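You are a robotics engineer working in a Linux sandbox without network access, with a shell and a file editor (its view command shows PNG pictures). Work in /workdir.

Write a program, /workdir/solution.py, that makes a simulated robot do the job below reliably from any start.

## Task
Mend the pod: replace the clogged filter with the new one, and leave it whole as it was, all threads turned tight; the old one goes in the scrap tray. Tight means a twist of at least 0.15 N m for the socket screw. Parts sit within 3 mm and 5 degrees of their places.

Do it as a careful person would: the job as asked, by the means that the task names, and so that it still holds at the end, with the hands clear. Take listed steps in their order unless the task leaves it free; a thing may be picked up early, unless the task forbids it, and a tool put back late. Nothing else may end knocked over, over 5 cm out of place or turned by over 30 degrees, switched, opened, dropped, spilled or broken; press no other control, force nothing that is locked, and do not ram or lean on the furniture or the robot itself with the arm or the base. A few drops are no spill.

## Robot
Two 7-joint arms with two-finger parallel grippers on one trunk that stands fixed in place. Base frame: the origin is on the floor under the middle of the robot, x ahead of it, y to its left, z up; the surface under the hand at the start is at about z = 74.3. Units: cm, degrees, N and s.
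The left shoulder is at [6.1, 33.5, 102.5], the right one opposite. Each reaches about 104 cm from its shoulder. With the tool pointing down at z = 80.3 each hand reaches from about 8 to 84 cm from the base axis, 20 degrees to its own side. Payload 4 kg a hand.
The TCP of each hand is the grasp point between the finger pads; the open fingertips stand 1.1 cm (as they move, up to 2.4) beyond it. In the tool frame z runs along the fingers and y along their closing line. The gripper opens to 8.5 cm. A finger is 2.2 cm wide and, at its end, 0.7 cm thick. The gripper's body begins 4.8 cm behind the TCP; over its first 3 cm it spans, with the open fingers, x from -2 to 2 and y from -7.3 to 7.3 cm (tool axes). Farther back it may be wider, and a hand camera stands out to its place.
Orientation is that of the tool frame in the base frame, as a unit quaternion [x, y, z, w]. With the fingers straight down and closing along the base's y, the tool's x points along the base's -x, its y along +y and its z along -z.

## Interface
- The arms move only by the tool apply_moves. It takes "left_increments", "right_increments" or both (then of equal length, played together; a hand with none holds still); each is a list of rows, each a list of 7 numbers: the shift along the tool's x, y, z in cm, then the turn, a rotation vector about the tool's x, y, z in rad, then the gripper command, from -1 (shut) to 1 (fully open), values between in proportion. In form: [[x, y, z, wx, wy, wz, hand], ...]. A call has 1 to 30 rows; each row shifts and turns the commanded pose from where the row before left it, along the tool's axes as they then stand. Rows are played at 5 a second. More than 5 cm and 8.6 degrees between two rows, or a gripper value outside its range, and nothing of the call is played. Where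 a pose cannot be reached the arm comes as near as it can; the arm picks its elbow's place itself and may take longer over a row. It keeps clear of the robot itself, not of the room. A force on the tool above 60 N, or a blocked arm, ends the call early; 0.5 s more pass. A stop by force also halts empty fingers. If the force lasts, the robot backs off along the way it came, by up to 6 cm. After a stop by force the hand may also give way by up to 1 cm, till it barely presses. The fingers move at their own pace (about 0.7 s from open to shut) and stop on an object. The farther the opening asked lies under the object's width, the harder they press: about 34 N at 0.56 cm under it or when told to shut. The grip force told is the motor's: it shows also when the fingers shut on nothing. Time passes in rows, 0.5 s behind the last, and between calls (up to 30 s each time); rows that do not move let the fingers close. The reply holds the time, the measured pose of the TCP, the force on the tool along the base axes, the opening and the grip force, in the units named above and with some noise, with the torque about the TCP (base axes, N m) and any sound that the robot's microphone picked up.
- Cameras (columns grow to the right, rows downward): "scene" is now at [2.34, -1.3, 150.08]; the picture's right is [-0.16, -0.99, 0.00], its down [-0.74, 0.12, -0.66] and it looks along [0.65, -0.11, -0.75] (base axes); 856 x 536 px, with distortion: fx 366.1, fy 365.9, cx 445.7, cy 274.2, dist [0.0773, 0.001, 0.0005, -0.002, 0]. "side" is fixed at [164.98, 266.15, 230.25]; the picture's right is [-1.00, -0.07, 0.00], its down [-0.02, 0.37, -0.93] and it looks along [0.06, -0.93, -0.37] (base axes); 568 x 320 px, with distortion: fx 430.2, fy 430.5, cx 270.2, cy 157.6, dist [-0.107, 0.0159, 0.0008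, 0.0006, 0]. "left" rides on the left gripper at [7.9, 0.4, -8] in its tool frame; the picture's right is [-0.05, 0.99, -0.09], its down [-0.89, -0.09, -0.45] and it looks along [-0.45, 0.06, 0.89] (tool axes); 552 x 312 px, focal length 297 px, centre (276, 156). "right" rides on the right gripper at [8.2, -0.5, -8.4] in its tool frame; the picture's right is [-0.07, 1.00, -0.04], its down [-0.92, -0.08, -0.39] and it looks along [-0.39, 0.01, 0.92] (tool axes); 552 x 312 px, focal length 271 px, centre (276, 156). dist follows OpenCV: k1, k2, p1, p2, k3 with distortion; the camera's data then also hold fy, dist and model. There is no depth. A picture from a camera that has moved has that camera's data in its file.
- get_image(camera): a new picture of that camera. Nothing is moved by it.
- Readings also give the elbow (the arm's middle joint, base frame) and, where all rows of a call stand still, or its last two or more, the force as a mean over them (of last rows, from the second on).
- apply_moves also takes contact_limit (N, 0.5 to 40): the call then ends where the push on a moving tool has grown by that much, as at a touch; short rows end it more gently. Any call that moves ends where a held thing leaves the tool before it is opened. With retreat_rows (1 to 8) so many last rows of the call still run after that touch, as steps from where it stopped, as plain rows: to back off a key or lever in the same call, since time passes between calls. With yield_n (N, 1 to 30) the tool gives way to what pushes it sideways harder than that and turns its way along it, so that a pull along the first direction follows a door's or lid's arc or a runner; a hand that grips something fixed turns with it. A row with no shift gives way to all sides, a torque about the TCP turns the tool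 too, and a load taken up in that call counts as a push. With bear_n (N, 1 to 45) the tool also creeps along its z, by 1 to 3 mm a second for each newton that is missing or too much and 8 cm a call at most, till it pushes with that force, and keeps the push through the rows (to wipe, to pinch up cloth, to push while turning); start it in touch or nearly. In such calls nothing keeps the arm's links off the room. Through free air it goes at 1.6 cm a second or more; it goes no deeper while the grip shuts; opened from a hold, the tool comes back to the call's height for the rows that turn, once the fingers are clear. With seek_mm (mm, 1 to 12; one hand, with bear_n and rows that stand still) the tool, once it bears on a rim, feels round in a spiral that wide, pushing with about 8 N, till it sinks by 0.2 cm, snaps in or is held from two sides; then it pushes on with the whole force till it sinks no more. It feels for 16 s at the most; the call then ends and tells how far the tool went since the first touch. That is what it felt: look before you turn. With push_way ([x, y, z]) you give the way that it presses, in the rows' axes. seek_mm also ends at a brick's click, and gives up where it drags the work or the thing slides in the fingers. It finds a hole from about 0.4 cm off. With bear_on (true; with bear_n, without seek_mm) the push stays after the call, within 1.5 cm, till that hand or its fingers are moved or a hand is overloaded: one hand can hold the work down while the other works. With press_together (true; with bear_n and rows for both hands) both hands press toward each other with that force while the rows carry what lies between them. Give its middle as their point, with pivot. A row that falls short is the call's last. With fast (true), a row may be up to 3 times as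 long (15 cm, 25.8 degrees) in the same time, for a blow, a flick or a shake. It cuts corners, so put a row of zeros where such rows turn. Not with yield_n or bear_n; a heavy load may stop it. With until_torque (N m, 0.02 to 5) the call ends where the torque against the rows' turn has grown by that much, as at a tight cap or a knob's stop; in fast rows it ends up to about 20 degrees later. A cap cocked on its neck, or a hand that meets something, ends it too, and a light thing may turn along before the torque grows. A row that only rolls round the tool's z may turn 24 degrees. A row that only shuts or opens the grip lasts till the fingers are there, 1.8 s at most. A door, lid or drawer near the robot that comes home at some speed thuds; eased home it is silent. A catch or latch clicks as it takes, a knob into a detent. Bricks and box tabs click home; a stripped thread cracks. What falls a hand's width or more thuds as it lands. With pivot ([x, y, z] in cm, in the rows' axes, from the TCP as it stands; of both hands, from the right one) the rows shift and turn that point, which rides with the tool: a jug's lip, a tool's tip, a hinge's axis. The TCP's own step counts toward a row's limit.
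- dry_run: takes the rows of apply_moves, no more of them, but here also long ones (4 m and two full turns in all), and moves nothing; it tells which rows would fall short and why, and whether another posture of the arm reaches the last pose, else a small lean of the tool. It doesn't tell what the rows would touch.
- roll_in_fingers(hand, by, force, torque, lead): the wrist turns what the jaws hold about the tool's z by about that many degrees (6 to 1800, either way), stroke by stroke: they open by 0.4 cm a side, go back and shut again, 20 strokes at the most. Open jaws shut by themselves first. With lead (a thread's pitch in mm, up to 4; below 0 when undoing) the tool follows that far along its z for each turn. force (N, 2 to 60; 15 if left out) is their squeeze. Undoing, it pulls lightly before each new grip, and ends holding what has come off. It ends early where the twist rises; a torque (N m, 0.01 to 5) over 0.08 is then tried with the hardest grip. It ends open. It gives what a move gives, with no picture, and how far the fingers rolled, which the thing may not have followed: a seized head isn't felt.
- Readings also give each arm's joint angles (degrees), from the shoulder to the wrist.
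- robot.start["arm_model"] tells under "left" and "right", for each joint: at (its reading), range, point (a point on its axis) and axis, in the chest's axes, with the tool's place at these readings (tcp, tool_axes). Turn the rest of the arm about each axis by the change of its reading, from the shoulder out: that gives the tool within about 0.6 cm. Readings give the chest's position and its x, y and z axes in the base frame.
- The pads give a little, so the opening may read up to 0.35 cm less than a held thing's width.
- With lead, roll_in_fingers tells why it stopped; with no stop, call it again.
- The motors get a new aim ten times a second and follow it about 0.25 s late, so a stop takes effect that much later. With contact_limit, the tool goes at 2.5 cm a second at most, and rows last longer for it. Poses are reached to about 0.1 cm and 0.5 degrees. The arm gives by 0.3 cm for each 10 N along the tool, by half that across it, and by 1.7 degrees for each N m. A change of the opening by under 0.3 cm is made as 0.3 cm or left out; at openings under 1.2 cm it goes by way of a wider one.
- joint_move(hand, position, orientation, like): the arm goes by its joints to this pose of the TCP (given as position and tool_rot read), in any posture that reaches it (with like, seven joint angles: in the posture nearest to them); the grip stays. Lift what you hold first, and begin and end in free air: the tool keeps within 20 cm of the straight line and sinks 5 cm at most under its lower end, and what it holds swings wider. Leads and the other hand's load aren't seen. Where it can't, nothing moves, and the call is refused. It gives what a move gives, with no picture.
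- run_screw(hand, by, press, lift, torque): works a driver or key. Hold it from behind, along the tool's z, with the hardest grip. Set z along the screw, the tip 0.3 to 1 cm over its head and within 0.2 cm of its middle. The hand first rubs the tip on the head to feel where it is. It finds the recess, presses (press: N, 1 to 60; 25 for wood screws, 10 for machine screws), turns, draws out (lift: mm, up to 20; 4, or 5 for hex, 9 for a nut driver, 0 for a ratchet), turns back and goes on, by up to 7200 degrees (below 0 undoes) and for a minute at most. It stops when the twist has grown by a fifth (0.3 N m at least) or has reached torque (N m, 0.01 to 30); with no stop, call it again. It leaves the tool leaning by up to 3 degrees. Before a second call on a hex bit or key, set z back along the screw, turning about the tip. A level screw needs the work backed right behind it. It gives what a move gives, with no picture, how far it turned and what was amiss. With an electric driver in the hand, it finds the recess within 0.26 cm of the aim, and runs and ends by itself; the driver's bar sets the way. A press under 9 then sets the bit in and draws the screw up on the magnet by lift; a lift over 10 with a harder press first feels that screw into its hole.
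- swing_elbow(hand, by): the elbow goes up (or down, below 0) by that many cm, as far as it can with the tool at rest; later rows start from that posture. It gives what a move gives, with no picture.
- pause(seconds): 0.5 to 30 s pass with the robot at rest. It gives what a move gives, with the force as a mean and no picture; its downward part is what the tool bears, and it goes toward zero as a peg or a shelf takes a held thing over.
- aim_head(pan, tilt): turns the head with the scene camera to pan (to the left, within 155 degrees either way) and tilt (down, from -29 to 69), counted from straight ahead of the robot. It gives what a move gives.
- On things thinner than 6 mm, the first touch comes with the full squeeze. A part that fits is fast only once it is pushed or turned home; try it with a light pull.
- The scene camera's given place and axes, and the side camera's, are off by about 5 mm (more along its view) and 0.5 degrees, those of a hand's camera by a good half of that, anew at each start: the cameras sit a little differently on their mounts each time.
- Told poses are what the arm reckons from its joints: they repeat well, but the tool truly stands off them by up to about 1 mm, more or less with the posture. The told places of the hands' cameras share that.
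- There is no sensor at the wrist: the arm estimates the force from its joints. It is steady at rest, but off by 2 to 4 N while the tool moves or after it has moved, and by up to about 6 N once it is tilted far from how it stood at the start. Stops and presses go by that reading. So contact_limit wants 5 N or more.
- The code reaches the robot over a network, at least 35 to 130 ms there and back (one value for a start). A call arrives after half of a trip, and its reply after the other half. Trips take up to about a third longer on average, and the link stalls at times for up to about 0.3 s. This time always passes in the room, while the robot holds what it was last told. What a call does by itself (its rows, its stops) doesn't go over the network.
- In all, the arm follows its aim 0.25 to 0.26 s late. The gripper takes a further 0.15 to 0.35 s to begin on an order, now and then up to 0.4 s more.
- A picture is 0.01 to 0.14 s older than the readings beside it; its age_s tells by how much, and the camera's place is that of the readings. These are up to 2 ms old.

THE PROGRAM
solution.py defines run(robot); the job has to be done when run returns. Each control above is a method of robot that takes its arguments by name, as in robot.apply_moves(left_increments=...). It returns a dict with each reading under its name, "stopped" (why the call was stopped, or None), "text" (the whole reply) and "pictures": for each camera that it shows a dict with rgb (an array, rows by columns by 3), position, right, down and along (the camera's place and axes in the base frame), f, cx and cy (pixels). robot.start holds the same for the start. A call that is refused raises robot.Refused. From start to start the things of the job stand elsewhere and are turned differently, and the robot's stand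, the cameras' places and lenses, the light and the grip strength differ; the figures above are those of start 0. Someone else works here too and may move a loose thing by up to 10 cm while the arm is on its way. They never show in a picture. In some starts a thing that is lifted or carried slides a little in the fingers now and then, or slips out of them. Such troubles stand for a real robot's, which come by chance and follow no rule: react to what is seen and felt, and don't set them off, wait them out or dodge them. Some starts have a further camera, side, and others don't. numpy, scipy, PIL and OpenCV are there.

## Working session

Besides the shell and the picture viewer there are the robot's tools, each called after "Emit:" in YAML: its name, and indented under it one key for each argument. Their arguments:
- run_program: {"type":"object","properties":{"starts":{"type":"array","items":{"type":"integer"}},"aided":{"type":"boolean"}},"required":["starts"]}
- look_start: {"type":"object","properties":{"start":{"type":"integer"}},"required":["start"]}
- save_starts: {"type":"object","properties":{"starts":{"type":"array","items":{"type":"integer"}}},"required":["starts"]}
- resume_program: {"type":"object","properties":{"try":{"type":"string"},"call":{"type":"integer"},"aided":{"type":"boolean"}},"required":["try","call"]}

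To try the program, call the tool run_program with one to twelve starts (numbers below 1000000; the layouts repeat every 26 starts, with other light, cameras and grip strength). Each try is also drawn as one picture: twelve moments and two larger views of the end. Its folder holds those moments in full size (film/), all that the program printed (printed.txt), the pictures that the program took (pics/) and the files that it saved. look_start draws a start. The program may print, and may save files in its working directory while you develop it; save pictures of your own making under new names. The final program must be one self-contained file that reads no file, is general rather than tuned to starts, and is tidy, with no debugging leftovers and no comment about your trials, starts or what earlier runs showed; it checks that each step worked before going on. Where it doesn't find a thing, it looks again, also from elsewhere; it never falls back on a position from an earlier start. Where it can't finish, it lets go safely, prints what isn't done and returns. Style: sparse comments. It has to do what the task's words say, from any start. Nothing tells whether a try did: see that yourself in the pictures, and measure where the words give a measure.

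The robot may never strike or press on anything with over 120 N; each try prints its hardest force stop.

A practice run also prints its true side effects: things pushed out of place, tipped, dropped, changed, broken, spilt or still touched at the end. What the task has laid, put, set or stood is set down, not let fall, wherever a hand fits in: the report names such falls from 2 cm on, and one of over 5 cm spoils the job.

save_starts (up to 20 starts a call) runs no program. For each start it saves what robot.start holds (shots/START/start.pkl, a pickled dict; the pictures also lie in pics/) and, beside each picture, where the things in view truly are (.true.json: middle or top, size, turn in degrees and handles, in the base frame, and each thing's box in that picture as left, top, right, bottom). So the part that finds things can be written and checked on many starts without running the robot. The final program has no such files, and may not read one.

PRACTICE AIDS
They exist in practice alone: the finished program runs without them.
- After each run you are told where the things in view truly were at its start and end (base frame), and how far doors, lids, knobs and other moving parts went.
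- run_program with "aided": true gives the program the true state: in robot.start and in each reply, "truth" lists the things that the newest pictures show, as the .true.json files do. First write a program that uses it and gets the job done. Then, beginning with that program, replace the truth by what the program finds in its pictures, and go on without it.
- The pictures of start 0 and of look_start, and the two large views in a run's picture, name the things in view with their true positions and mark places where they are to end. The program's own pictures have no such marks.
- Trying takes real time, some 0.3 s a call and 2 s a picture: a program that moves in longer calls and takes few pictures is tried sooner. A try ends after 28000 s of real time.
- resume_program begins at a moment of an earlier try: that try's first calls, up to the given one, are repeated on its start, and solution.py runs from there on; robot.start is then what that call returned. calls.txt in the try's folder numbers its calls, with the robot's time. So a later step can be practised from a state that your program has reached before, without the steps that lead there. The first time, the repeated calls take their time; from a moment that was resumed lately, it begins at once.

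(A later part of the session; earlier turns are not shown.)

```bash
cd /workdir && cat src/b_vision.py src/d_arm.py
```

```text
from a_geometry import *
# ---------------------------------------------------------------- shapes and their edges in pictures

def block(half_x, half_y, low, high):
    return np.array(list(product((-half_x, half_x), (-half_y, half_y), (low, high))), float)


def circle(diameter, z, y=0.0, sides=24):
    angles = np.arange(sides) * 2 * np.pi / sides
    radius = diameter / 2 / np.cos(np.pi / sides)
    return np.c_[radius * np.cos(angles), y + radius * np.sin(angles), np.full(sides, z)]


def drum(diameter, low, high, y=0.0, sides=24):
    return np.r_[circle(diameter, low, y, sides), circle(diameter, high, y, sides)]


def grid(half, step):
    ticks = np.arange(-round(half / step), round(half / step) + 1) * step
    return np.array([(x, y, 0.0) for x in ticks for y in ticks])


class Shape:
    """Convex solids, and outlines on their upward faces, as points along their edges. Bulk only takes up room."""

    def __init__(self, solids, outlines=(), spacing=0.5, bulk=()):
        self.solids = [*solids, *bulk]
        self.corners = np.concatenate(self.solids)
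        self.middle = (solids[0].min(0) + solids[0].max(0)) / 2
        self.core = self.middle + 0.75 * (solids[0] - self.middle)
        self.size = norm(np.ptp(self.corners, axis=0))
        hulls = [ConvexHull(corners) for corners in self.solids]
        self.planes = [np.unique(hull.equations.round(6), axis=0) for hull in hulls]
        edges = [(a, b, Z, Z, True) for loop in outlines for a, b in zip(loop, np.roll(loop, 1, 0))]
        for corners, hull in zip(solids, hulls):
            for i, others in enumerate(hull.neighbors):
                for j in others[others > i]:
                    first, second = hull.equations[[i, j], :3]
                    if first @ second < 0.9999:
                        a, b = corners[np.intersect1d(hull.simplices[i], hull.simplices[j])]
                        edges.append((a, b, first, second, first @ second < 0.8))
        samples = []
        for a, b, first, second, sharp in edges:
            count = int(np.ceil(norm(b - a) / spacing))
            samples += [np.r_[a + (b - a) * (k + 0.5) / count, (b - a) / norm(b - a), first, second, sharp]
                        for k in range(count)]
        samples = np.array(samples)
        self.points, self.ways = samples[:, :3], samples[:, 3:6]
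        self.faces, self.sharp = samples[:, 6:12].reshape(-1, 2, 3), samples[:, 12] > 0

    def distance(self, points, most=5.0):
        """About how far the nearest of the points is from the shape; negative inside."""
        near = points[((points > self.corners.min(0) - most) & (points < self.corners.max(0) + most)).all(1)]
        return min((near @ planes[:, :3].T + planes[:, 3]).max(1).min(initial=most) for planes in self.planes)

    def hides(self, points, eye):
        hidden = np.zeros(len(points), bool)
        for planes in self.planes:
            depth = points @ planes[:, :3].T + planes[:, 3] + 0.01
            slope = (eye - points) @ planes[:, :3].T + 1e-12
            crossing = -depth / slope
            enter = np.where(slope < 0, crossing, 0).max(1, initial=0)
            hidden |= enter < np.where(slope > 0, crossing, 1).min(1, initial=1)
        return hidden

    def edges_from(self, eye):
        facing = np.einsum("ijk,ik->ij", self.faces, eye - self.points) > 0
        chosen = np.flatnonzero(np.where(self.sharp, facing.any(1), facing[:, 0] != facing[:, 1]))
        return chosen[~self.hides(self.points[chosen], eye)]


def gap(shape, pose, obstacles):
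    """The room between a shape and the nearest of the (shape, pose) obstacles, up to 5 cm."""
    room = 5.0
    for other, other_pose in obstacles:
        relative = inv(other_pose) @ pose
        distance = other.distance(carry(relative, shape.points))
        if distance < 5:
            room = min(room, distance, shape.distance(carry(inv(relative), other.points)))
    return room


def sample(image, pixels):
    flat = pixels.clip(-99, 9999).reshape(len(pixels), -1, 2).astype(np.float32)
    return cv2.remap(image, flat, None, cv2.INTER_LINEAR).reshape(*pixels.shape[:-1], -1)


class View:
    """A picture, its camera's pose, and the (shape, pose) screens that may stand in the way."""

    def __init__(self, picture):
        self.rgb = picture["rgb"]  #DEV
        self.image = cv2.GaussianBlur(picture["rgb"].astype(np.float32), (0, 0), 0.7)
        self.size = np.array(self.image.shape[1::-1])
        self.camera = shift(*picture["position"])
        axes = np.c_[picture["right"], picture["down"], picture["along"]]
        self.camera[:3, :3] = Rotation.from_matrix(axes).as_matrix()
        self.focal = np.array([picture["f"], picture.get("fy") or picture["f"]])
        self.centre = np.array([picture["cx"], picture["cy"]]) - 0.5
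        self.lens = picture.get("dist")
        self.hands, self.screens, self.grains = [], [], {}

    def project(self, points, camera=None):
        local = carry(inv(self.camera if camera is None else camera), points)
        depth = np.maximum(local[..., 2], 0.5)
        x, y = local[..., 0] / depth, local[..., 1] / depth
        if self.lens is not None:
            k1, k2, p1, p2, k3 = self.lens[:5]
            r2 = np.minimum(x * x + y * y, 3)
            gain = 1 + r2 * (k1 + r2 * (k2 + r2 * k3))
            x, y = (x * gain + 2 * p1 * x * y + p2 * (r2 + 2 * x * x),
                    y * gain + 2 * p2 * x * y + p1 * (r2 + 2 * y * y))
        return np.stack([x, y], -1) * self.focal + self.centre

    def on_level(self, pixels, z):
        flat = (np.asarray(pixels, float).reshape(-1, 2) - self.centre) / self.focal
        if self.lens is not None:
            flat = cv2.undistortPoints(flat[:, None], np.eye(3), np.asarray(self.lens, float))[:, 0]
        rays = np.c_[flat, np.ones(len(flat))] @ self.camera[:3, :3].T
        return place_of(self.camera) + rays * (z - self.camera[2, 3]) / np.minimum(rays[:, 2:], -0.01)

    def scale(self, pose):
        """Pixels to the centimetre at that place."""
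        return self.focal[0] / max(carry(inv(self.camera), place_of(pose))[2], 5)

    def sees(self, points):
        pixels = self.project(points)
        free = ((pixels > 3) & (pixels < self.size - 4)).all(-1)
        for shape, pose in self.screens:
            back = inv(pose)
            free[free] = ~shape.hides(carry(back, points[free]), carry(back, place_of(self.camera)))
        return free

    def silhouette(self, corners):
        outline = cv2.convexHull(self.project(corners).clip(-9999, 9999).round().astype(np.int32))
        return cv2.fillConvexPoly(np.zeros(self.size[::-1], np.uint8), outline, 1)

    def edges(self, shape, pose):
        """The shape's visible edge points, their pixels and normals, and their share of those facing the camera."""
        facing = shape.edges_from(carry(inv(pose), place_of(self.camera)))
        chosen = facing[self.sees(carry(pose, shape.points[facing]))]
        points = shape.points[chosen]
        pixels = self.project(carry(pose, points))
        along = self.project(carry(pose, points + 0.01 * shape.ways[chosen])) - pixels
        normals = along[:, ::-1] * [1, -1] / (norm(along, axis=1, keepdims=True) + 1e-12)
        return points, pixels, normals, len(chosen) / max(len(facing), 1)

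    def grain(self, blur):
        """Edge direction at each pixel as a doubled angle; its length is near 1 on a clear edge."""
        if blur not in self.grains:
            if blur:
                self.grains[blur] = cv2.GaussianBlur(self.grain(0), (0, 0), blur)
            else:
                log = np.log(self.image + 25)
                gx, gy = cv2.Scharr(log, -1, 1, 0) / 32, cv2.Scharr(log, -1, 0, 1) / 32
                xx, xy, yy = (gx * gx).sum(2), (gx * gy).sum(2), (gy * gy).sum(2)
                self.grains[0] = np.dstack([xx - yy, 2 * xy]) / (xx + yy + 0.05 ** 2)[..., None]
        return self.grains[blur]

    def slide(self, shape, pose, offsets, blur=0):
        """How well the edges match (0 to 1) for the best of the pose's copies shifted by the offsets, and that copy."""
        points, _, normals, share = self.edges(shape, pose)
        if len(points) < 12:
            return 0.0, pose
        every = len(points) * len(offsets) // 200000 + 1
        across, down = normals[::every].T
        grain = sample(self.grain(round(blur)), self.project(carry(pose, points[::every]) + offsets[:, None]))
        scores = (grain * np.c_[across ** 2 - down ** 2, 2 * across * down]).sum(2).mean(1) * min(1.0, share / 0.4)
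        return scores.max(), shift(*offsets[scores.argmax()]) @ pose

    def match(self, shape, pose):
        return self.slide(shape, pose, np.zeros((1, 3)))[0]

    def nearest_edges(self, pixels, normals, reach):
        """Offset along each normal to the likeliest edge, and how clear that edge is."""
        steps = np.arange(-np.ceil(reach) - 1, np.ceil(reach) + 1.1, 0.5)
        lines = pixels[:, None] + steps[:, None] * normals[:, None]
        side = (normals[:, ::-1] * [1, -1])[:, None]
        profile = sum(sample(self.image, (lines + k * side).clip(0, self.size - 1)) for k in (-1, 0, 1)) / 3
        slope = norm(profile[:, 2:] - profile[:, :-2], axis=2)
        before, here, after = slope[:, :-2], slope[:, 1:-1], slope[:, 2:]
        contrast = here / (profile[:, 2:-2].mean(2) + 25)
        clear = np.where((here >= before) & (here > after), contrast ** 2 / (contrast ** 2 + 0.07 ** 2), 0)
        best = np.arange(len(pixels)), np.argmax(clear * np.exp(-(steps[2:-2] / reach) ** 2), 1)
        peak = (before - after)[best] / np.minimum((before - 2 * here + after)[best], -1e-6)
        return steps[2:-2][best[1]] + 0.25 * peak.clip(-1, 1), clear[best]

    def hues(self, table):
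        """Redness, blueness and brightness of each pixel, as logarithms and relative to the table top."""
        spots = self.on_level(list(product(range(5, self.size[0], 12), range(5, self.size[1], 12))), table)
        spots = spots[self.sees(spots) & within_work(spots)]
        red, green, blue = np.log(self.image + 12).transpose(2, 0, 1)
        hues = np.dstack([red - green, blue - green, green])
        return hues - np.median(sample(hues, self.project(spots)) if len(spots) else hues.reshape(-1, 3), 0)


def within_work(points):
    return (points[..., 0] > 38) & (abs(points[..., 1]) < 72) & (norm(points[..., :2] * [1, 0.8], axis=-1) < 105)


def fit(views, shape, pose, freedom, frame=None, reach=6):
    """Moves the pose until the shape's edges lie on those that the pictures show within reach pixels.

    freedom holds the expected errors along and about the axes of frame, by default a level one at the pose.
    """
    frame = shift(*place_of(pose)) if frame is None else frame
    pose = inv(frame) @ pose
    ways = np.diag(freedom)[np.flatnonzero(freedom)]
    state = np.zeros(len(ways))
    for reach in np.geomspace(max(reach, 2), 1.5, 4 + int(2 * np.log(max(reach, 2)))):
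        now = frame @ nudge(state @ ways) @ pose
        nearby = [frame @ nudge(state @ ways + 1e-3 * way) @ pose for way in ways]
        rows = []
        for view in views:
            points, pixels, normals, _ = view.edges(shape, now)
            if len(points):
                slopes = [((view.project(carry(near, points)) - pixels) * normals).sum(1) * 1e3 for near in nearby]
                rows.append(np.array([*view.nearest_edges(pixels, normals, reach), *slopes]))
        if not rows:
            break
        rows = np.concatenate(rows, 1)
        offsets, clear, slopes = rows[0], rows[1], rows[2:]
        step = np.zeros(len(ways))
        for _ in range(4):
            weighted = slopes * clear / (1 + ((step @ slopes - offsets) / (0.5 * reach)) ** 2) ** 2
            step = np.linalg.solve(weighted @ slopes.T + np.eye(len(ways)), weighted @ offsets - state)
        state += step
    return frame @ nudge(state @ ways) @ pose
from c_things import *
# ---------------------------------------------------------------- the arms

class Mishap(Exception):
    """A step did not work and may be tried again."""


class Resistance(Mishap):
    """The hand met something on a slow move."""


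class Fast(Mishap):
    """A thing could not be lifted."""


class Stuck(Exception):
    """The job cannot go on."""


HOME, STRAIGHT = (-30, 5, 0, 88, 0, 87, 0), (0, 2, 0, 90, 0, 88, 0)
FLIP = turn(X * 180)


def sunflower(count, pitch=0.06):
    """Level offsets that cover a growing disc evenly, beginning in its middle."""
    k = np.arange(count)
    return pitch * np.sqrt(k)[:, None] * np.c_[np.cos(2.4 * k), np.sin(2.4 * k), 0 * k]


class Link:
    """The robot and its latest readings."""

    def __init__(self, robot):
        self.robot, self.reply = robot, robot.start

    def call(self, control, **arguments):
        self.reply = getattr(self.robot, control)(**arguments)

    def view(self, camera):
        return View(self.robot.get_image(camera=camera)["pictures"][camera])


class Arm:
    """Tracks the commanded pose (aim) of one hand, and the pose (hold) of what it holds in the tool's frame."""

    def __init__(self, link, side):
        self.link, self.side = link, side
        self.model = link.reply["arm_model"][side]
        self.chest = np.array(link.reply["chest position"], float)
        joints = np.array(self.model["point"], float)
        shoulder = np.r_[joints[0, :2], joints[1, 2]]
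        self.shoulder = self.chest + shoulder
        self.upper, self.fore = norm(joints[3] - shoulder), norm(joints[5] - joints[3])
        self.hand = norm(joints[5] - self.model["tcp"])
        self.reach = self.upper + self.fore - 1.2
        self.bias, self.mount, self.calibrated = np.zeros(3), np.eye(4), False
        self.aim, self.opening = self.pose, WIDE
        self.camera = inv(self.pose) @ View(link.reply["pictures"][side]).camera
        self.home = self.pose_at(HOME)
        self.held = self.grip = self.hold = self.seen_hold = None

    def read(self, name):
        return self.link.reply[f"{self.side}_{name}"]

    @property
    def pose(self):
        pose = shift(*(self.read("position") + self.bias))
        pose[:3, :3] = Rotation.from_quat(self.read("tool_rot")).as_matrix()
        return pose

    @property
    def width(self):
        return round(self.read("gripper_width"), 1)

    def pose_at(self, angles):
        pose = shift(*self.model["tcp"])
        pose[:3, :3] = Rotation.from_matrix(np.transpose(self.model["tool_axes"])).as_matrix()
        for i in reversed(range(7)):
            change = angles[i] - self.model["at"][i]
            pose = turn_about(self.model["point"][i], np.multiply(self.model["axis"][i], change)) @ pose
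        return shift(*self.chest) @ pose

    def take_posture(self, angles):
        pose = self.pose_at(angles)
        self.link.call("joint_move", hand=self.side, position=place_of(pose).tolist(), like=list(angles),
                       orientation=Rotation.from_matrix(pose[:3, :3]).as_quat().tolist())
        self.aim = self.pose

    def unfold(self):
        """Goes to the rest posture, in which all joints are well within their ranges."""
        for detour in ([], [STRAIGHT], [(np.add(self.model["at"], STRAIGHT) / 2).tolist(), STRAIGHT]):
            try:
                for angles in detour + [HOME]:
                    self.take_posture(angles)
                return
            except self.link.robot.Refused:
                note("posture refused")  #DEV
                continue
        self.move([self.home])

    def wrist(self, pose):
        return pose[:3, 3] - self.hand * pose[:3, 2] - self.shoulder

    def attitude(self, pose):
        """The tool's lean from straight down as a rotation vector, the arm's bearing, and the tool's twist from it."""
        x, y, z = pose[:3, 2]
        lean = np.array([y, -x, 0]) * np.degrees(np.arccos(min(1, max(-1, -z)))) / (np.hypot(x, y) + 1e-12)
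        bearing = np.degrees(np.arctan2(*self.wrist(pose)[1::-1]))
        return lean, bearing, wrap(yaw_of(turn(-lean) @ pose @ FLIP) - bearing)

    def strain(self, pose):
        """How awkward the pose is for the arm with its elbow up; infinite where it is out of range."""
        wrist = self.wrist(pose)
        span = norm(wrist)
        if not 32 < span < self.reach or pose[2, 2] > -0.4:
            return np.inf
        lean, bearing, twist = self.attitude(pose)
        slope = (np.arcsin(wrist[2] / span)
                 - np.arccos((span ** 2 + self.fore ** 2 - self.upper ** 2) / (2 * span * self.fore)))
        forearm = np.r_[wrist[:2] / norm(wrist[:2]) * np.cos(slope), np.sin(slope)]
        bend = np.degrees(np.arccos(min(1, forearm @ pose[:3, 2])))
        if abs(twist) > 145 or bend > 110:
            return np.inf
        return ((norm(lean) / 25) ** 2 + (twist / 120) ** 2 + (bearing / 50) ** 2
                + max(0, span - self.reach + 2.5) ** 2 / 4 + max(0, 25 - bend) ** 2 / 25)

    def play(self, poses, stride=4.0, swing=8.4, **options):
        """Leads the tool through the poses. Returns whether it ran without a stop."""
        rows = []
        for pose in poses:
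            change = inv(self.aim) @ pose
            way, vector = place_of(change), turn_of(change)
            count = int(max(norm(way) / stride, norm(vector) / swing)) + 1
            rows += [[*(way / count @ turn(vector * k / count)[:3, :3]), *np.radians(vector / count),
                      2 * self.opening / WIDE - 1] for k in range(count)]
            self.aim = pose
        for first in range(0, len(rows), 30):
            options[f"{self.side}_increments"] = np.round(rows[first:first + 30], 7).tolist()
            self.link.call("apply_moves", **options)
            stopped = self.link.reply["stopped"] or ""
            cut_short = bool(stopped) or "out of reach" in self.link.reply["text"]
            trace(self, options)  #DEV
            if cut_short:
                self.aim = self.pose
            if self.held:
                self.held.pose = self.pose @ self.hold
                if "left the tool" in stopped or self.width < self.grip.width - 0.45:
                    thing, self.held = self.held, None
                    thing.lose()
                    raise Mishap(f"the {thing.name} slipped out of the fingers")
            if cut_short:
                return False
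        return True

    def move(self, poses, **options):
        """A move through free air, after which the reading tells something about the commanded pose."""
        whole = self.play(poses, **options)
        lag = step_of(inv(self.aim) @ self.pose)
        if not whole or norm(lag[:3]) > 0.7:
            raise Mishap(f"the {self.side} arm was stopped on its way")
        self.aim = self.aim @ nudge(lag / 2)

    def creep(self, pose, force=9):
        """A slow move that yields at a touch. A stop counts only if a light push meets something too."""
        for _ in range(4):
            if self.play([pose], stride=0.5, contact_limit=force):
                self.aim = self.aim @ nudge(step_of(inv(self.aim) @ self.pose) / 2)
                return
            before = self.pose
            way = place_of(pose) - place_of(before)
            if norm(way) < 0.3:
                return
            self.play([shift(*way * min(1, 0.4 / norm(way))) @ before])
            if norm(place_of(self.pose) - place_of(before)) < 0.18:
                self.play([shift(*way * -0.3 / norm(way)) @ before])
                break
        raise Resistance(f"the {self.side} hand met resistance")

    def set_fingers(self, opening):
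        self.opening = opening
        self.play([self.aim, self.aim])

    def lower(self, goal, height):
        """Lets the tool down to goal in short steps from that height, pecking around where it meets a rim."""
        offsets = iter(sunflower(40 if height > 0.8 else 1, 0.075))
        offset = next(offsets)
        self.creep(shift(z=height) @ goal)
        while offset is not None:
            height = max(height - 0.45, -0.25)
            self.play([shift(*offset + height * Z) @ goal])
            left = self.pose[2, 3] - goal[2, 3]
            if left < 0.22 and height < -0.1:
                return
            if left - height > 0.3:
                note("rim", left, offset)  #DEV
                height = left + 0.15
                lifted, offset = shift(*offset + (height + 0.2) * Z) @ goal, next(offsets, None)
                self.play([lifted] if offset is None else [lifted, shift(*offset + height * Z) @ goal])
        raise Mishap(f"the {self.held.name} did not go down into its place")

    def view(self):
        view = self.link.view(self.side)
        view.camera = shift(*self.bias) @ view.camera @ self.mount
        view.hands = [(fingers(self.width), self.pose)]
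        return view

    def calibrate(self, views):
        """Finds how the camera sits on its bracket from the open fingers in its pictures, and corrects those views."""
        own = [copy(view) for view in views]
        for view in own:
            view.camera, view.screens = inv(view.hands[0][1]) @ view.camera, []
        offsets = np.concatenate([grid(1.1, 0.1) + z * Z for z in np.arange(-1.2, 1.3, 0.3)]) @ own[0].camera[:3, :3].T
        _, seen = max((view.slide(OPEN_PADS, np.eye(4), offsets, 1) for view in own), key=lambda found: found[0])
        seen = fit(own, OPEN_PADS, seen, (0.5, 0.5, 0.5, 0.3, 0.3, 0.3), own[0].camera, reach=4)
        note("calibrated", step_of(inv(own[0].camera) @ inv(seen) @ own[0].camera), [v.match(OPEN_PADS, seen) for v in own])  #DEV
        if max(view.match(OPEN_PADS, seen) for view in own) < 0.4:
            raise Stuck(f"the {self.side} camera does not show the fingers")
        self.mount, self.calibrated = inv(own[0].camera) @ inv(seen) @ own[0].camera, True
        for view in views:
            view.camera = view.camera @ self.mount
```

```bash
cd /workdir && cat src/e_bench.py src/f_handling.py
```

```text
from d_arm import *
# ---------------------------------------------------------------- what stands where

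SURE = 0.42  # the edge match from which a thing counts as seen


class Bench:
    """The table and the things on it, as far as the pictures have shown them."""

    def __init__(self):
        self.table = 74.3  # the nominal height, until the pod has been measured
        self.pod = Thing("pod", CLOSED_POD, is_green)
        self.rack = Thing("rack", RACK, is_grey_green)
        self.leaflet = Thing("leaflet", None, is_white)
        self.tray = Thing("scrap tray", None, is_red)
        self.key = Thing("hex key", KEY, is_yellow, KEY_GRIPS + KEY_END_GRIPS, [X * 86])
        self.key.rests[0] = shift(z=RACK_FLOOR)
        self.plate = Thing("suction plate", PLATE, is_green, PLATE_GRIPS)
        self.valve = Thing("touch valve", VALVE, is_yellow, VALVE_GRIPS, [Y * 90, Y * 124], True)
        self.old = Thing("clogged filter", FILTER, is_brown, FILTER_GRIPS, [Y * 90, Y * 180], True)
        self.new = Thing("new filter", FILTER, is_white, FILTER_GRIPS, [Y * 90, Y * 180], True)
        self.things = [self.pod, self.rack, self.leaflet, self.tray, self.key, self.plate, self.valve, self.old, self.new]
        self.overview = self.bare = None

    def obstacles(self, but=None):
        return [(thing.shape, thing.pose) for thing in self.things if thing.pose is not None and thing is not but]

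    def room(self, shape, pose, but=None):
        return min(gap(shape, pose, self.obstacles(but)), carry(pose, shape.corners)[:, 2].min() - self.table)

    def clearing(self, thing, pose):
        """How far the thing has to rise from this pose to be free of all others."""
        return next((z for z in np.arange(0.4, 8, 0.2) if self.room(thing.shape, shift(z=z) @ pose, thing) > 0.3), 8)

    def tinted(self, view, thing):
        view.screens = view.hands + self.obstacles(but=thing)
        return thing.tint(*view.hues(self.table).transpose(2, 0, 1)).astype(np.uint8)

    def settle(self, view, tinted, thing, pose, reach):
        """Fits a thing that rests on a level face. Returns how surely it is there, and its pose."""
        pose = fit([view], thing.shape, pose, (1, 1, 0, 0, 0, 0 if thing.spins(pose) else 8), reach=reach)
        core = carry(pose, thing.shape.core)
        core = core[view.sees(core)]
        coloured = len(core) and sample(tinted, view.project(core)).mean() > 0.3
        return view.match(thing.shape, pose) * coloured, pose

    def follow(self, view, thing):
        """Looks for the thing close to where it should be and updates its pose. Returns whether it is there."""
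        tinted = self.tinted(view, thing)
        if thing is self.key and tilt_of(thing.pose) < 10:
            pose = fit([view], KEY, thing.pose, (0.01, 0.01, 0, 1, 1, 8), reach=12)
            score = view.match(KEY, pose)
        else:
            slid = view.slide(thing.shape, thing.pose, grid(1.5, 1.5 / view.scale(thing.pose)), 1)[1]
            score, pose = best_of(self.settle(view, tinted, thing, guess, 5) for guess in (thing.pose, slid))
        note("follow", thing.name, score, step_of(inv(thing.pose) @ pose), show=(view, thing, pose))  #DEV
        if score > SURE:
            thing.pose = pose
        return score > SURE

    def blobs(self, view, tinted):
        """The patches of tinted pixels that no known thing accounts for, each as its pixels."""
        mask = cv2.medianBlur(tinted, 3)
        for shape, pose in view.screens:
            for solid in shape.solids:
                covered = view.silhouette(carry(pose, solid))
                if (covered & tinted).sum() > 0.25 * covered.sum():
                    mask &= 1 - cv2.dilate(covered, np.ones((5, 5), np.uint8))
        pixels = np.argwhere(mask)[:, ::-1]
        mask[tuple(pixels[~within_work(view.on_level(pixels, self.table))].T[::-1])] = 0
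        _, labels, measures, _ = cv2.connectedComponentsWithStats(cv2.medianBlur(mask, 3))
        largest = 1 + np.argsort(-measures[1:, cv2.CC_STAT_AREA])[:10]
        return [np.argwhere(labels == label)[:, ::-1] for label in largest]

    def spot(self, view, thing):
        """Looks for the thing anywhere in the picture and sets its pose. Returns whether it is there."""
        tinted, shape, found = self.tinted(view, thing), thing.shape, []
        blobs = self.blobs(view, tinted)
        if thing is self.tray:
            return any(self.outline_tray(view, blob) for blob in blobs)
        if thing.origin is not None:
            thing.pose = thing.origin
            if self.follow(view, thing):
                return True
            thing.pose = None
        for rest in thing.rests:
            level = self.table + carry(rest, shape.middle)[2]
            for blob in blobs:
                centre = view.on_level(blob.mean(0), level)[0]
                size = shape.size * view.scale(shift(*centre))
                if not 0.02 < len(blob) / size ** 2 < 1:
                    continue
                yaws = [0] if thing.spins(rest) else range(-90, 90 if tilt_of(rest) < 1 else 270, 10)
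                poses = [upright(centre, yaw) @ shift(*-carry(rest, shape.middle)) @ rest for yaw in yaws]
                offsets = grid(1 + shape.size / 8, shape.size / 40)
                guesses = sorted((view.slide(shape, pose, offsets, size / 80) for pose in poses), key=lambda g: -g[0])
                found += [self.settle(view, tinted, thing, pose, 2 + size / 30) for _, pose in guesses[:3]]
        others = self.obstacles(but=thing)
        found = [(score - 0.1 * (tilt_of(pose) > 1), pose) for score, pose in found
                 if score > SURE + 0.1 * bool(view.hands) and (thing in (self.key, self.rack) or gap(shape, pose, others) > -0.3)]
        score, pose = best_of(found + [(0, None)])
        note("spot", thing.name, sorted({round(f[0], 2) for f in found})[-3:], show=(view, thing, pose))  #DEV
        if score > SURE:
            was = np.eye(4) if thing.last_seen is None else thing.last_seen
            thing.pose = max(pose, pose @ turn(Z * 180), key=lambda twin: twin[:3, 0] @ was[:3, 0])
        return score > SURE

    def outline_tray(self, view, blob):
        hull = cv2.convexHull(blob.astype(np.int32))[:, 0]
        foot, rim = (view.on_level(hull, self.table + z)[:, :2].astype(np.float32) for z in (0.6, 2.9))
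        area, outline = cv2.intersectConvexConvex(cv2.convexHull(foot), cv2.convexHull(rim))
        if area < 90:
            return False
        centre, sides, yaw = cv2.minAreaRect(outline)
        note("tray", centre, sides, yaw, area / np.prod(sides))  #DEV
        if min(sides) < 9 or max(sides) > 16 or area < 0.85 * np.prod(sides):
            return False
        x, y = np.array(sides) / 2
        walls = [wall * [side, side, 1] for side in (-1, 1)
                 for wall in (block(0.15, y, 0, 3.1) + (x - 0.15) * X, block(x, 0.15, 0, 3.1) + (y - 0.15) * Y)]
        self.tray.shape, self.tray.pose = Shape([block(x, y, 0, TRAY_FLOOR)] + walls), upright((*centre, self.table), yaw)
        return True

    def survey(self, view):
        """Notes from a wide view where the table is bare and where the leaflet's board leans."""
        self.overview = view
        blobs = self.blobs(view, self.tinted(view, self.leaflet))
        self.bare = cv2.medianBlur(is_table(*view.hues(self.table).transpose(2, 0, 1)).astype(np.uint8), 5)
        feet = [(0, None)]
        for blob in blobs:
            lowest = blob[::-1][np.unique(blob[::-1, 0], return_index=True)[1]]
            spots = view.on_level(lowest, self.table)
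            for yaw in np.arange(-40, 40, 0.5):
                frame = upright(place_of(self.pod.pose), yaw)
                behind, along = carry(inv(frame), spots).T[:2]
                lines = (abs(behind[:, None] - behind) < 0.4) & (behind > 5) & (behind < 30) & (abs(along) < 40)
                line = lines[lines.sum(1).argmax()]
                if line.sum() > 15 * view.scale(frame):
                    feet.append((line.sum(), (frame @ shift(behind[line].mean()), along[line].min(), along[line].max())))
        if len(feet) > 1:
            self.leaflet.pose, *ends = best_of(feet)[1]
            self.leaflet.shape = Shape([np.array([(x, y, z) for x, z in ((0, 0), (19, 0), (17, 28)) for y in ends])])

    def free_places(self, thing, rest, near, count=8):
        """Poses on the bare table, near a point, with room for the thing and the fingers."""
        places = []
        spots = grid(60, 3) + (60, 0, self.table)
        for spot in sorted(spots[within_work(spots)], key=lambda spot: norm(spot - near) + 0.3 * spot[0]):
            pose = upright(spot, yaw_of(self.pod.pose)) @ rest
            corners = carry(pose, thing.shape.points[::5]) * (1, 1, 0) + self.table * Z
            around = self.overview.project(corners[:, None] + circle(5, 0, sides=8))
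            if sample(self.bare, around).all() and gap(thing.shape, pose, self.obstacles(but=thing)) > 4.5:
                places.append(pose)
                if len(places) == count:
                    break
        return places


def best_of(scored):
    return max(scored, key=lambda pair: pair[0])
from e_bench import *
# ---------------------------------------------------------------- finding, taking and putting down

HOVER = 5.5


class Handler:
    """Works with one arm at a time while the other one rests."""

    def __init__(self, robot):
        self.link, self.bench = Link(robot), Bench()
        self.arms = [Arm(self.link, side) for side in ("left", "right")]
        self.arm = None

    def room(self, pose):
        arm = self.arm
        room = self.bench.room(gripper(max(arm.width, arm.opening)), pose, arm.held)
        return min(room, self.bench.room(arm.held.shape, pose @ arm.hold, arm.held)) if arm.held else room

    def travel(self, goal):
        """Goes to the pose in a line that is drawn in to the arm's reach and rises over what is in the way."""
        arm = self.arm
        ends = []
        for pose in (arm.aim, goal):
            lean, bearing, twist = arm.attitude(pose)
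            ends.append(np.r_[place_of(pose), lean, bearing + twist])
        change = ends[1] - ends[0]
        poses, lifts = [], []
        for state in np.linspace(*ends, int(max(norm(change[:3]) / 3, norm(change[3:]) / 8)) + 2):
            pose, lift = nudge(state[:6]) @ downward(state[6]), 0
            while lift < 30 and self.room(shift(z=lift) @ pose) < 1.2:
                lift += 1
            poses.append(pose)
            lifts.append(lift)
        for i, pose in enumerate(poses):
            pose = shift(z=max(lift - 2 * max(0, abs(i - k) - 1) for k, lift in enumerate(lifts))) @ pose
            wrist = arm.wrist(pose)
            poses[i] = shift(*wrist * (1, 1, 0) * min(0, arm.reach / norm(wrist) - 1)) @ pose
        arm.move(poses + [goal], stride=4.5)

    def use(self, arm):
        """Makes this the working arm (or none). On its first use its camera and its readings are tied to the pod."""
        if arm is self.arm:
            return
        if self.arm:
            self.arm.opening = WIDE
            self.travel(self.arm.home)
        self.arm = arm
        if arm and not arm.calibrated:
            self.sight_pod(first=not any(other.calibrated for other in self.arms))

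    def sight_pod(self, first):
        arm, bench, pod = self.arm, self.bench, self.bench.pod
        top = carry(pod.pose, 7.5 * Z)
        if first:
            views = [self.look(top, 28), self.look(top, 19, (-50, -30)), self.look(top, 19, (50, 30))]
        else:
            views = [self.look(top, 28)]
        arm.calibrate(views)
        for view in views:
            view.screens = view.hands + bench.obstacles(but=pod)
        offsets = np.concatenate([grid(3, 0.2) + z * Z for z in (-1, 0, 1)]) if first else grid(0.6, 0.1)
        pose = views[0].slide(pod.shape, pod.pose, offsets, 2)[1]
        pose = fit(views[:1], pod.shape, pose, (1, 1, 1, 0, 0, 3) if first else (0.2, 0.2, 0.05, 0, 0, 0.3), reach=8)
        pose = fit(views, pod.shape, pose, (1, 1, 1, 0, 0, 3)) if first else pose
        note("pod", step_of(pose), [view.match(pod.shape, pose) for view in views], show=(views[-1], pod, pose))  #DEV
        if min(view.match(pod.shape, pose) for view in views) < SURE:
            raise Stuck("the pod does not show where it was seen")
        error = place_of(pose) - place_of(pod.pose)
        if first:
            pod.pose, bench.table = pose, pose[2, 3]
        else:
            arm.bias, arm.aim = -error, shift(*-error) @ arm.aim

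    def viewpoints(self, arm, point, distance, twists=(0,)):
        """Tool poses from which the arm's camera sees the point, with their strain, the easiest first."""
        bearing = np.degrees(np.arctan2(*(point - arm.shoulder)[1::-1]))
        poses = [upright(point, bearing) @ turn(Y * -lean) @ downward(twist) @ shift(*-carry(arm.camera, (0, -2.5, distance)))
                 for lean in range(0, 66, 5) for twist in twists]
        return sorted(((arm.strain(pose), pose) for pose in poses), key=lambda option: option[0])

    def nearest_arm(self, point):
        return min(self.arms, key=lambda arm: self.viewpoints(arm, point, 28)[0][0] + 0.5 * (arm is not self.arm))

    def look(self, point, distance, twists=(0, -30, 30)):
        if not self.arm.held:
            self.arm.opening = WIDE
        for farther in (0, 2, 4, 8):
            for strain, pose in self.viewpoints(self.arm, point, distance + farther, twists):
                if strain < np.inf and self.room(pose) > 1.2:
                    self.travel(pose)
                    return self.arm.view()
        raise Mishap("there is no place to look from")

    def overview(self, pan):
        self.use(None)
        self.link.call("aim_head", pan=float(pan), tilt=50)
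        view, pod = self.link.view("scene"), self.bench.pod
        if pod.pose is not None:
            view.screens = self.bench.obstacles(but=pod)
            seen = fit([view], pod.shape, view.slide(pod.shape, pod.pose, grid(3.5, 0.2))[1], (1, 1, 0, 0, 0, 0), reach=2)
            view.camera = pod.pose @ inv(seen) @ view.camera
        return view

    def search(self, thing):
        """Finds a thing: around where it was, then with the head, then from above all over the table."""
        bench = self.bench

        def seen_from_above(point):
            try:
                self.use(self.nearest_arm(point))
                return bench.spot(self.look(point, 34), thing)
            except Mishap:
                return False

        def seen_by_head(pan):
            if not bench.spot(self.overview(pan), thing):
                return False
            thing.lose()
            return seen_from_above(place_of(thing.last_seen))

        near = carry(bench.pod.pose, 7 * X) if thing.last_seen is None else np.r_[thing.last_seen[:2, 3], bench.table]
        points = sorted((np.array([x, y, bench.table]) for x in (54, 68, 82) for y in range(-50, 70, 28)),
                        key=lambda point: norm(point - near))
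        if not (seen_from_above(near) or seen_by_head(near[1] * 0.7) or any(seen_from_above(point) for point in points)):
            raise Stuck(f"the {thing.name} is nowhere to be seen")

    def expect(self, thing, slack):
        """Checks with the hand's camera that the thing is where it should be, and finds it anew if not."""
        view, was = self.arm.view(), thing.pose
        if not self.bench.follow(view, thing):
            thing.lose()
            self.bench.spot(view, thing)
        if thing.pose is None or norm(carry(thing.pose - was, thing.shape.core), axis=1).max() > slack:
            raise Mishap(f"the {thing.name} is not where it should be")

    def strain(self, arm, pose):
        return (arm.strain(pose) + arm.strain(shift(z=HOVER) @ pose)) / 2

    def fits(self, thing, pose, opening):
        return all(self.bench.room(gripper(width), shift(z=z) @ pose, thing) > margin
                   for width, z, margin in ((opening - 1.6, 0, 0.08), (opening + 0.4, 0, 0.15), (opening, 2, 0.5),
                                            (opening, HOVER, 0.5)))

    def plan(self, thing, goals):
        """The easiest arm, grip and goal for taking the thing to one of the goals, if there are any."""
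        options = []
        for arm, grip in product(self.arms, thing.grips):
            cost = self.strain(arm, thing.pose @ grip.pose) + 0.6 * (arm is not self.arm)
            if cost < np.inf and self.fits(thing, thing.pose @ grip.pose, grip.opening):
                options += [(cost + self.strain(arm, goal @ grip.pose) + 0.5 * k / len(goals), arm, grip, goal)
                            for k, goal in enumerate(goals)]
        for cost, arm, grip, goal in sorted(options, key=lambda option: option[0])[:1500]:
            if cost < np.inf and self.fits(thing, goal @ grip.pose, grip.opening):
                note("plan", thing.name, arm.side, cost, *[np.r_[norm(a[0]), a[2]] for a in (arm.attitude(thing.pose @ grip.pose), arm.attitude(goal @ grip.pose))], place_of(goal))  #DEV
                return arm, grip
        return None

    def held_view(self):
        """The hand's view of what it holds, and a frame between the pads."""
        view = self.arm.view()
        view.screens = view.hands + self.bench.obstacles(but=self.arm.held)
        return view, self.arm.pose @ shift(z=tips(self.arm.width) - 1.2)

    def check_hold(self):
        """Corrects the hold if the thing has sunk or swung between the pads. Returns whether it has."""
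        arm, shape = self.arm, self.arm.held.shape
        view, pads = self.held_view()
        was = arm.pose @ arm.seen_hold
        sunk = view.slide(shape, was, np.arange(-0.2, 1.5, 0.05)[:, None] * -Z, 1)[1]
        sunk = [fit([view], shape, guess, (0.01, 0.01, 0.3, 0, 0, 0), reach=3) for guess in (was, sunk)]
        offsets = grid(1.2, 0.1)[:, [0, 2, 1]] @ pads[:3, :3].T
        swung = sorted((view.slide(shape, pads @ turn(Y * tilt) @ inv(pads) @ was, offsets, 1)
                        for tilt in range(-45, 46, 5)), key=lambda guess: -guess[0])
        swung = [fit([view], shape, guess, (0.3, 0.02, 0.3, 0, 5, 0), pads, 4) for _, guess in swung[:4]]
        score, seen = best_of([(view.match(shape, pose) + 0.1, pose) for pose in sunk]
                              + [(view.match(shape, pose), pose) for pose in swung])
        slid = norm(carry(seen - was, shape.core), axis=1).max() > 0.12
        note("SLID" if slid else "gauge", [view.match(shape, p) for p in sunk + swung], step_of(inv(pads) @ seen @ inv(was) @ pads)[[0, 2, 4]], show=(view, arm.held, seen))  #DEV
        if slid:
            arm.hold, arm.seen_hold = inv(arm.pose) @ seen @ inv(arm.seen_hold) @ arm.hold, inv(arm.pose) @ seen
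            note("hold", truth=(arm.held, arm.pose @ arm.hold))  #DEV
        return slid

    def take(self, thing, arm, grip):
        self.use(arm)
        arm.opening = grip.opening
        self.travel(shift(z=HOVER) @ thing.pose @ grip.pose)
        self.expect(thing, 1.5)
        arm.move([shift(z=HOVER - 1) @ thing.pose @ grip.pose])
        arm.creep(thing.pose @ grip.pose)
        self.expect(thing, 0.5)
        arm.move([thing.pose @ grip.pose])
        arm.set_fingers(grip.squeeze)
        if abs(arm.width - grip.width) > 0.35 or arm.read("gripper_force") < 8:
            arm.set_fingers(grip.opening)
            raise Mishap(f"the fingers did not close on the {thing.name}")
        arm.held, arm.grip = thing, grip
        arm.hold = nudge(step_of(inv(arm.pose) @ thing.pose @ grip.pose) * (1, 0, 1, 0, 1, 0)) @ inv(grip.pose)
        view, pads = self.held_view()
        arm.seen_hold = inv(arm.pose) @ fit([view], thing.shape, arm.pose @ arm.hold, (0.1, 0.05, 0.1, 0, 0.5, 0), pads, 4)
        note("taken", arm.width, arm.read("gripper_force"), show=(view, thing, arm.pose @ arm.hold))  #DEV
        thing.origin, start = thing.pose, arm.aim
        lifted = shift(z=self.bench.clearing(thing, thing.pose) + 0.8) @ start
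        for _ in range(3):
            with suppress(Resistance):
                return arm.creep(lifted, force=16)
        arm.lower(start, 0.3)
        self.release(thing.origin)
        raise Fast(f"the {thing.name} does not come away")

    def release(self, place):
        arm = self.arm
        arm.held.pose, arm.held = place, None
        arm.play([shift(z=0.2) @ arm.aim])
        arm.set_fingers(arm.grip.opening)
        arm.move([shift(z=HOVER) @ arm.aim], stride=1.5)

    def put(self, goals):
        """Sets the held thing down at the easiest of the goals, lets go and checks that it has stayed there."""
        arm, thing = self.arm, self.arm.held
        for _ in range(3):
            costs = [self.strain(arm, goal @ inv(arm.hold)) + 0.5 * k / len(goals) for k, goal in enumerate(goals)]
            goal = next((goals[k] for k in np.argsort(costs)
                         if costs[k] < np.inf and self.fits(thing, goals[k] @ inv(arm.hold), arm.grip.opening)), None)
            if goal is None:
                raise Mishap(f"the {thing.name} cannot be put there as it is held")
            height = self.bench.clearing(thing, goal)
            self.travel(shift(z=height + 1.2) @ goal @ inv(arm.hold))
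            if not self.check_hold():
                break
        arm.lower(goal @ inv(arm.hold), height)
        note("put", thing.name, place_of(thing.pose) - place_of(goal))  #DEV
        self.release(goal)
        self.expect(thing, 0.4)

    def turned(self, thing, places):
        """The places, each in the turns about the vertical that make no difference to the thing."""
        return [turn_about(place_of(place), Z * yaw) @ place for place in places
                for yaw in (range(0, 360, 30) if thing.is_round else [0])]

    def stopovers(self, thing, near):
        """Lists of places to leave the thing for a while, the upright ones first."""
        if thing is self.bench.key:
            return [[thing.home]]
        return [self.turned(thing, self.bench.free_places(thing, rest, near)) for rest in thing.rests[:2]]

    def recover(self):
        """Backs away upward after a mishap, and sets down what is still held."""
        arm = self.arm
        if arm is None:
            return
        with suppress(Mishap):
            arm.creep(shift(z=2) @ arm.aim)
        for places in self.stopovers(arm.held, place_of(arm.pose)) if arm.held else ():
            with suppress(Mishap):
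                if arm.held:
                    self.put(places)
        if arm.held:
            self.let_go()

    def let_go(self):
        """Lowers the held thing, however it is held, until it touches down, and opens the fingers."""
        arm, thing = self.arm, self.arm.held
        with suppress(Mishap):
            for place in self.bench.free_places(thing, thing.rests[-1], place_of(arm.pose), 1):
                lowest = carry(thing.pose, thing.shape.corners)[:, 2].min()
                self.travel(shift(*(place - thing.pose)[:2, 3], self.bench.table + 3 - lowest) @ arm.aim)
        with suppress(Mishap):
            arm.creep(shift(z=self.bench.table - arm.aim[2, 3]) @ arm.aim)
        if arm.held:
            arm.held = None
            thing.lose()
        arm.set_fingers(arm.grip.opening)
        arm.play([shift(z=HOVER) @ arm.aim], stride=1.5)

    def persist(self, step, *arguments, tries=6):
        for _ in range(tries):
            try:
                return step(*arguments)
            except Mishap as mishap:
                print(f"Trying again: {mishap}.")
                last = mishap
                self.recover()
        raise Stuck(last)

    def bring(self, thing, places):
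        """Takes the thing to one of the places; where one grip won't do, by way of a place on the table."""
        for _ in range(4):
            if thing.pose is None:
                self.search(thing)
            goals = self.turned(thing, places())
            middle = np.array([52, np.clip(thing.pose[1, 3], -8, 8), self.bench.table])
            near = middle if tilt_of(thing.pose) < 10 else (middle + place_of(thing.pose)) / 2
            stages = chain([goals], (stop for _ in [0] for stop in self.stopovers(thing, near)))
            stage, plan = next(((stage, plan) for stage in stages if (plan := self.plan(thing, stage))), (None, None))
            if plan is None:
                thing.lose()
                raise Mishap(f"no hand can take the {thing.name} where it is")
            self.take(thing, *plan)
            self.put(stage)
            if stage is goals:
                return
        raise Mishap(f"the {thing.name} cannot be brought to its place")
```

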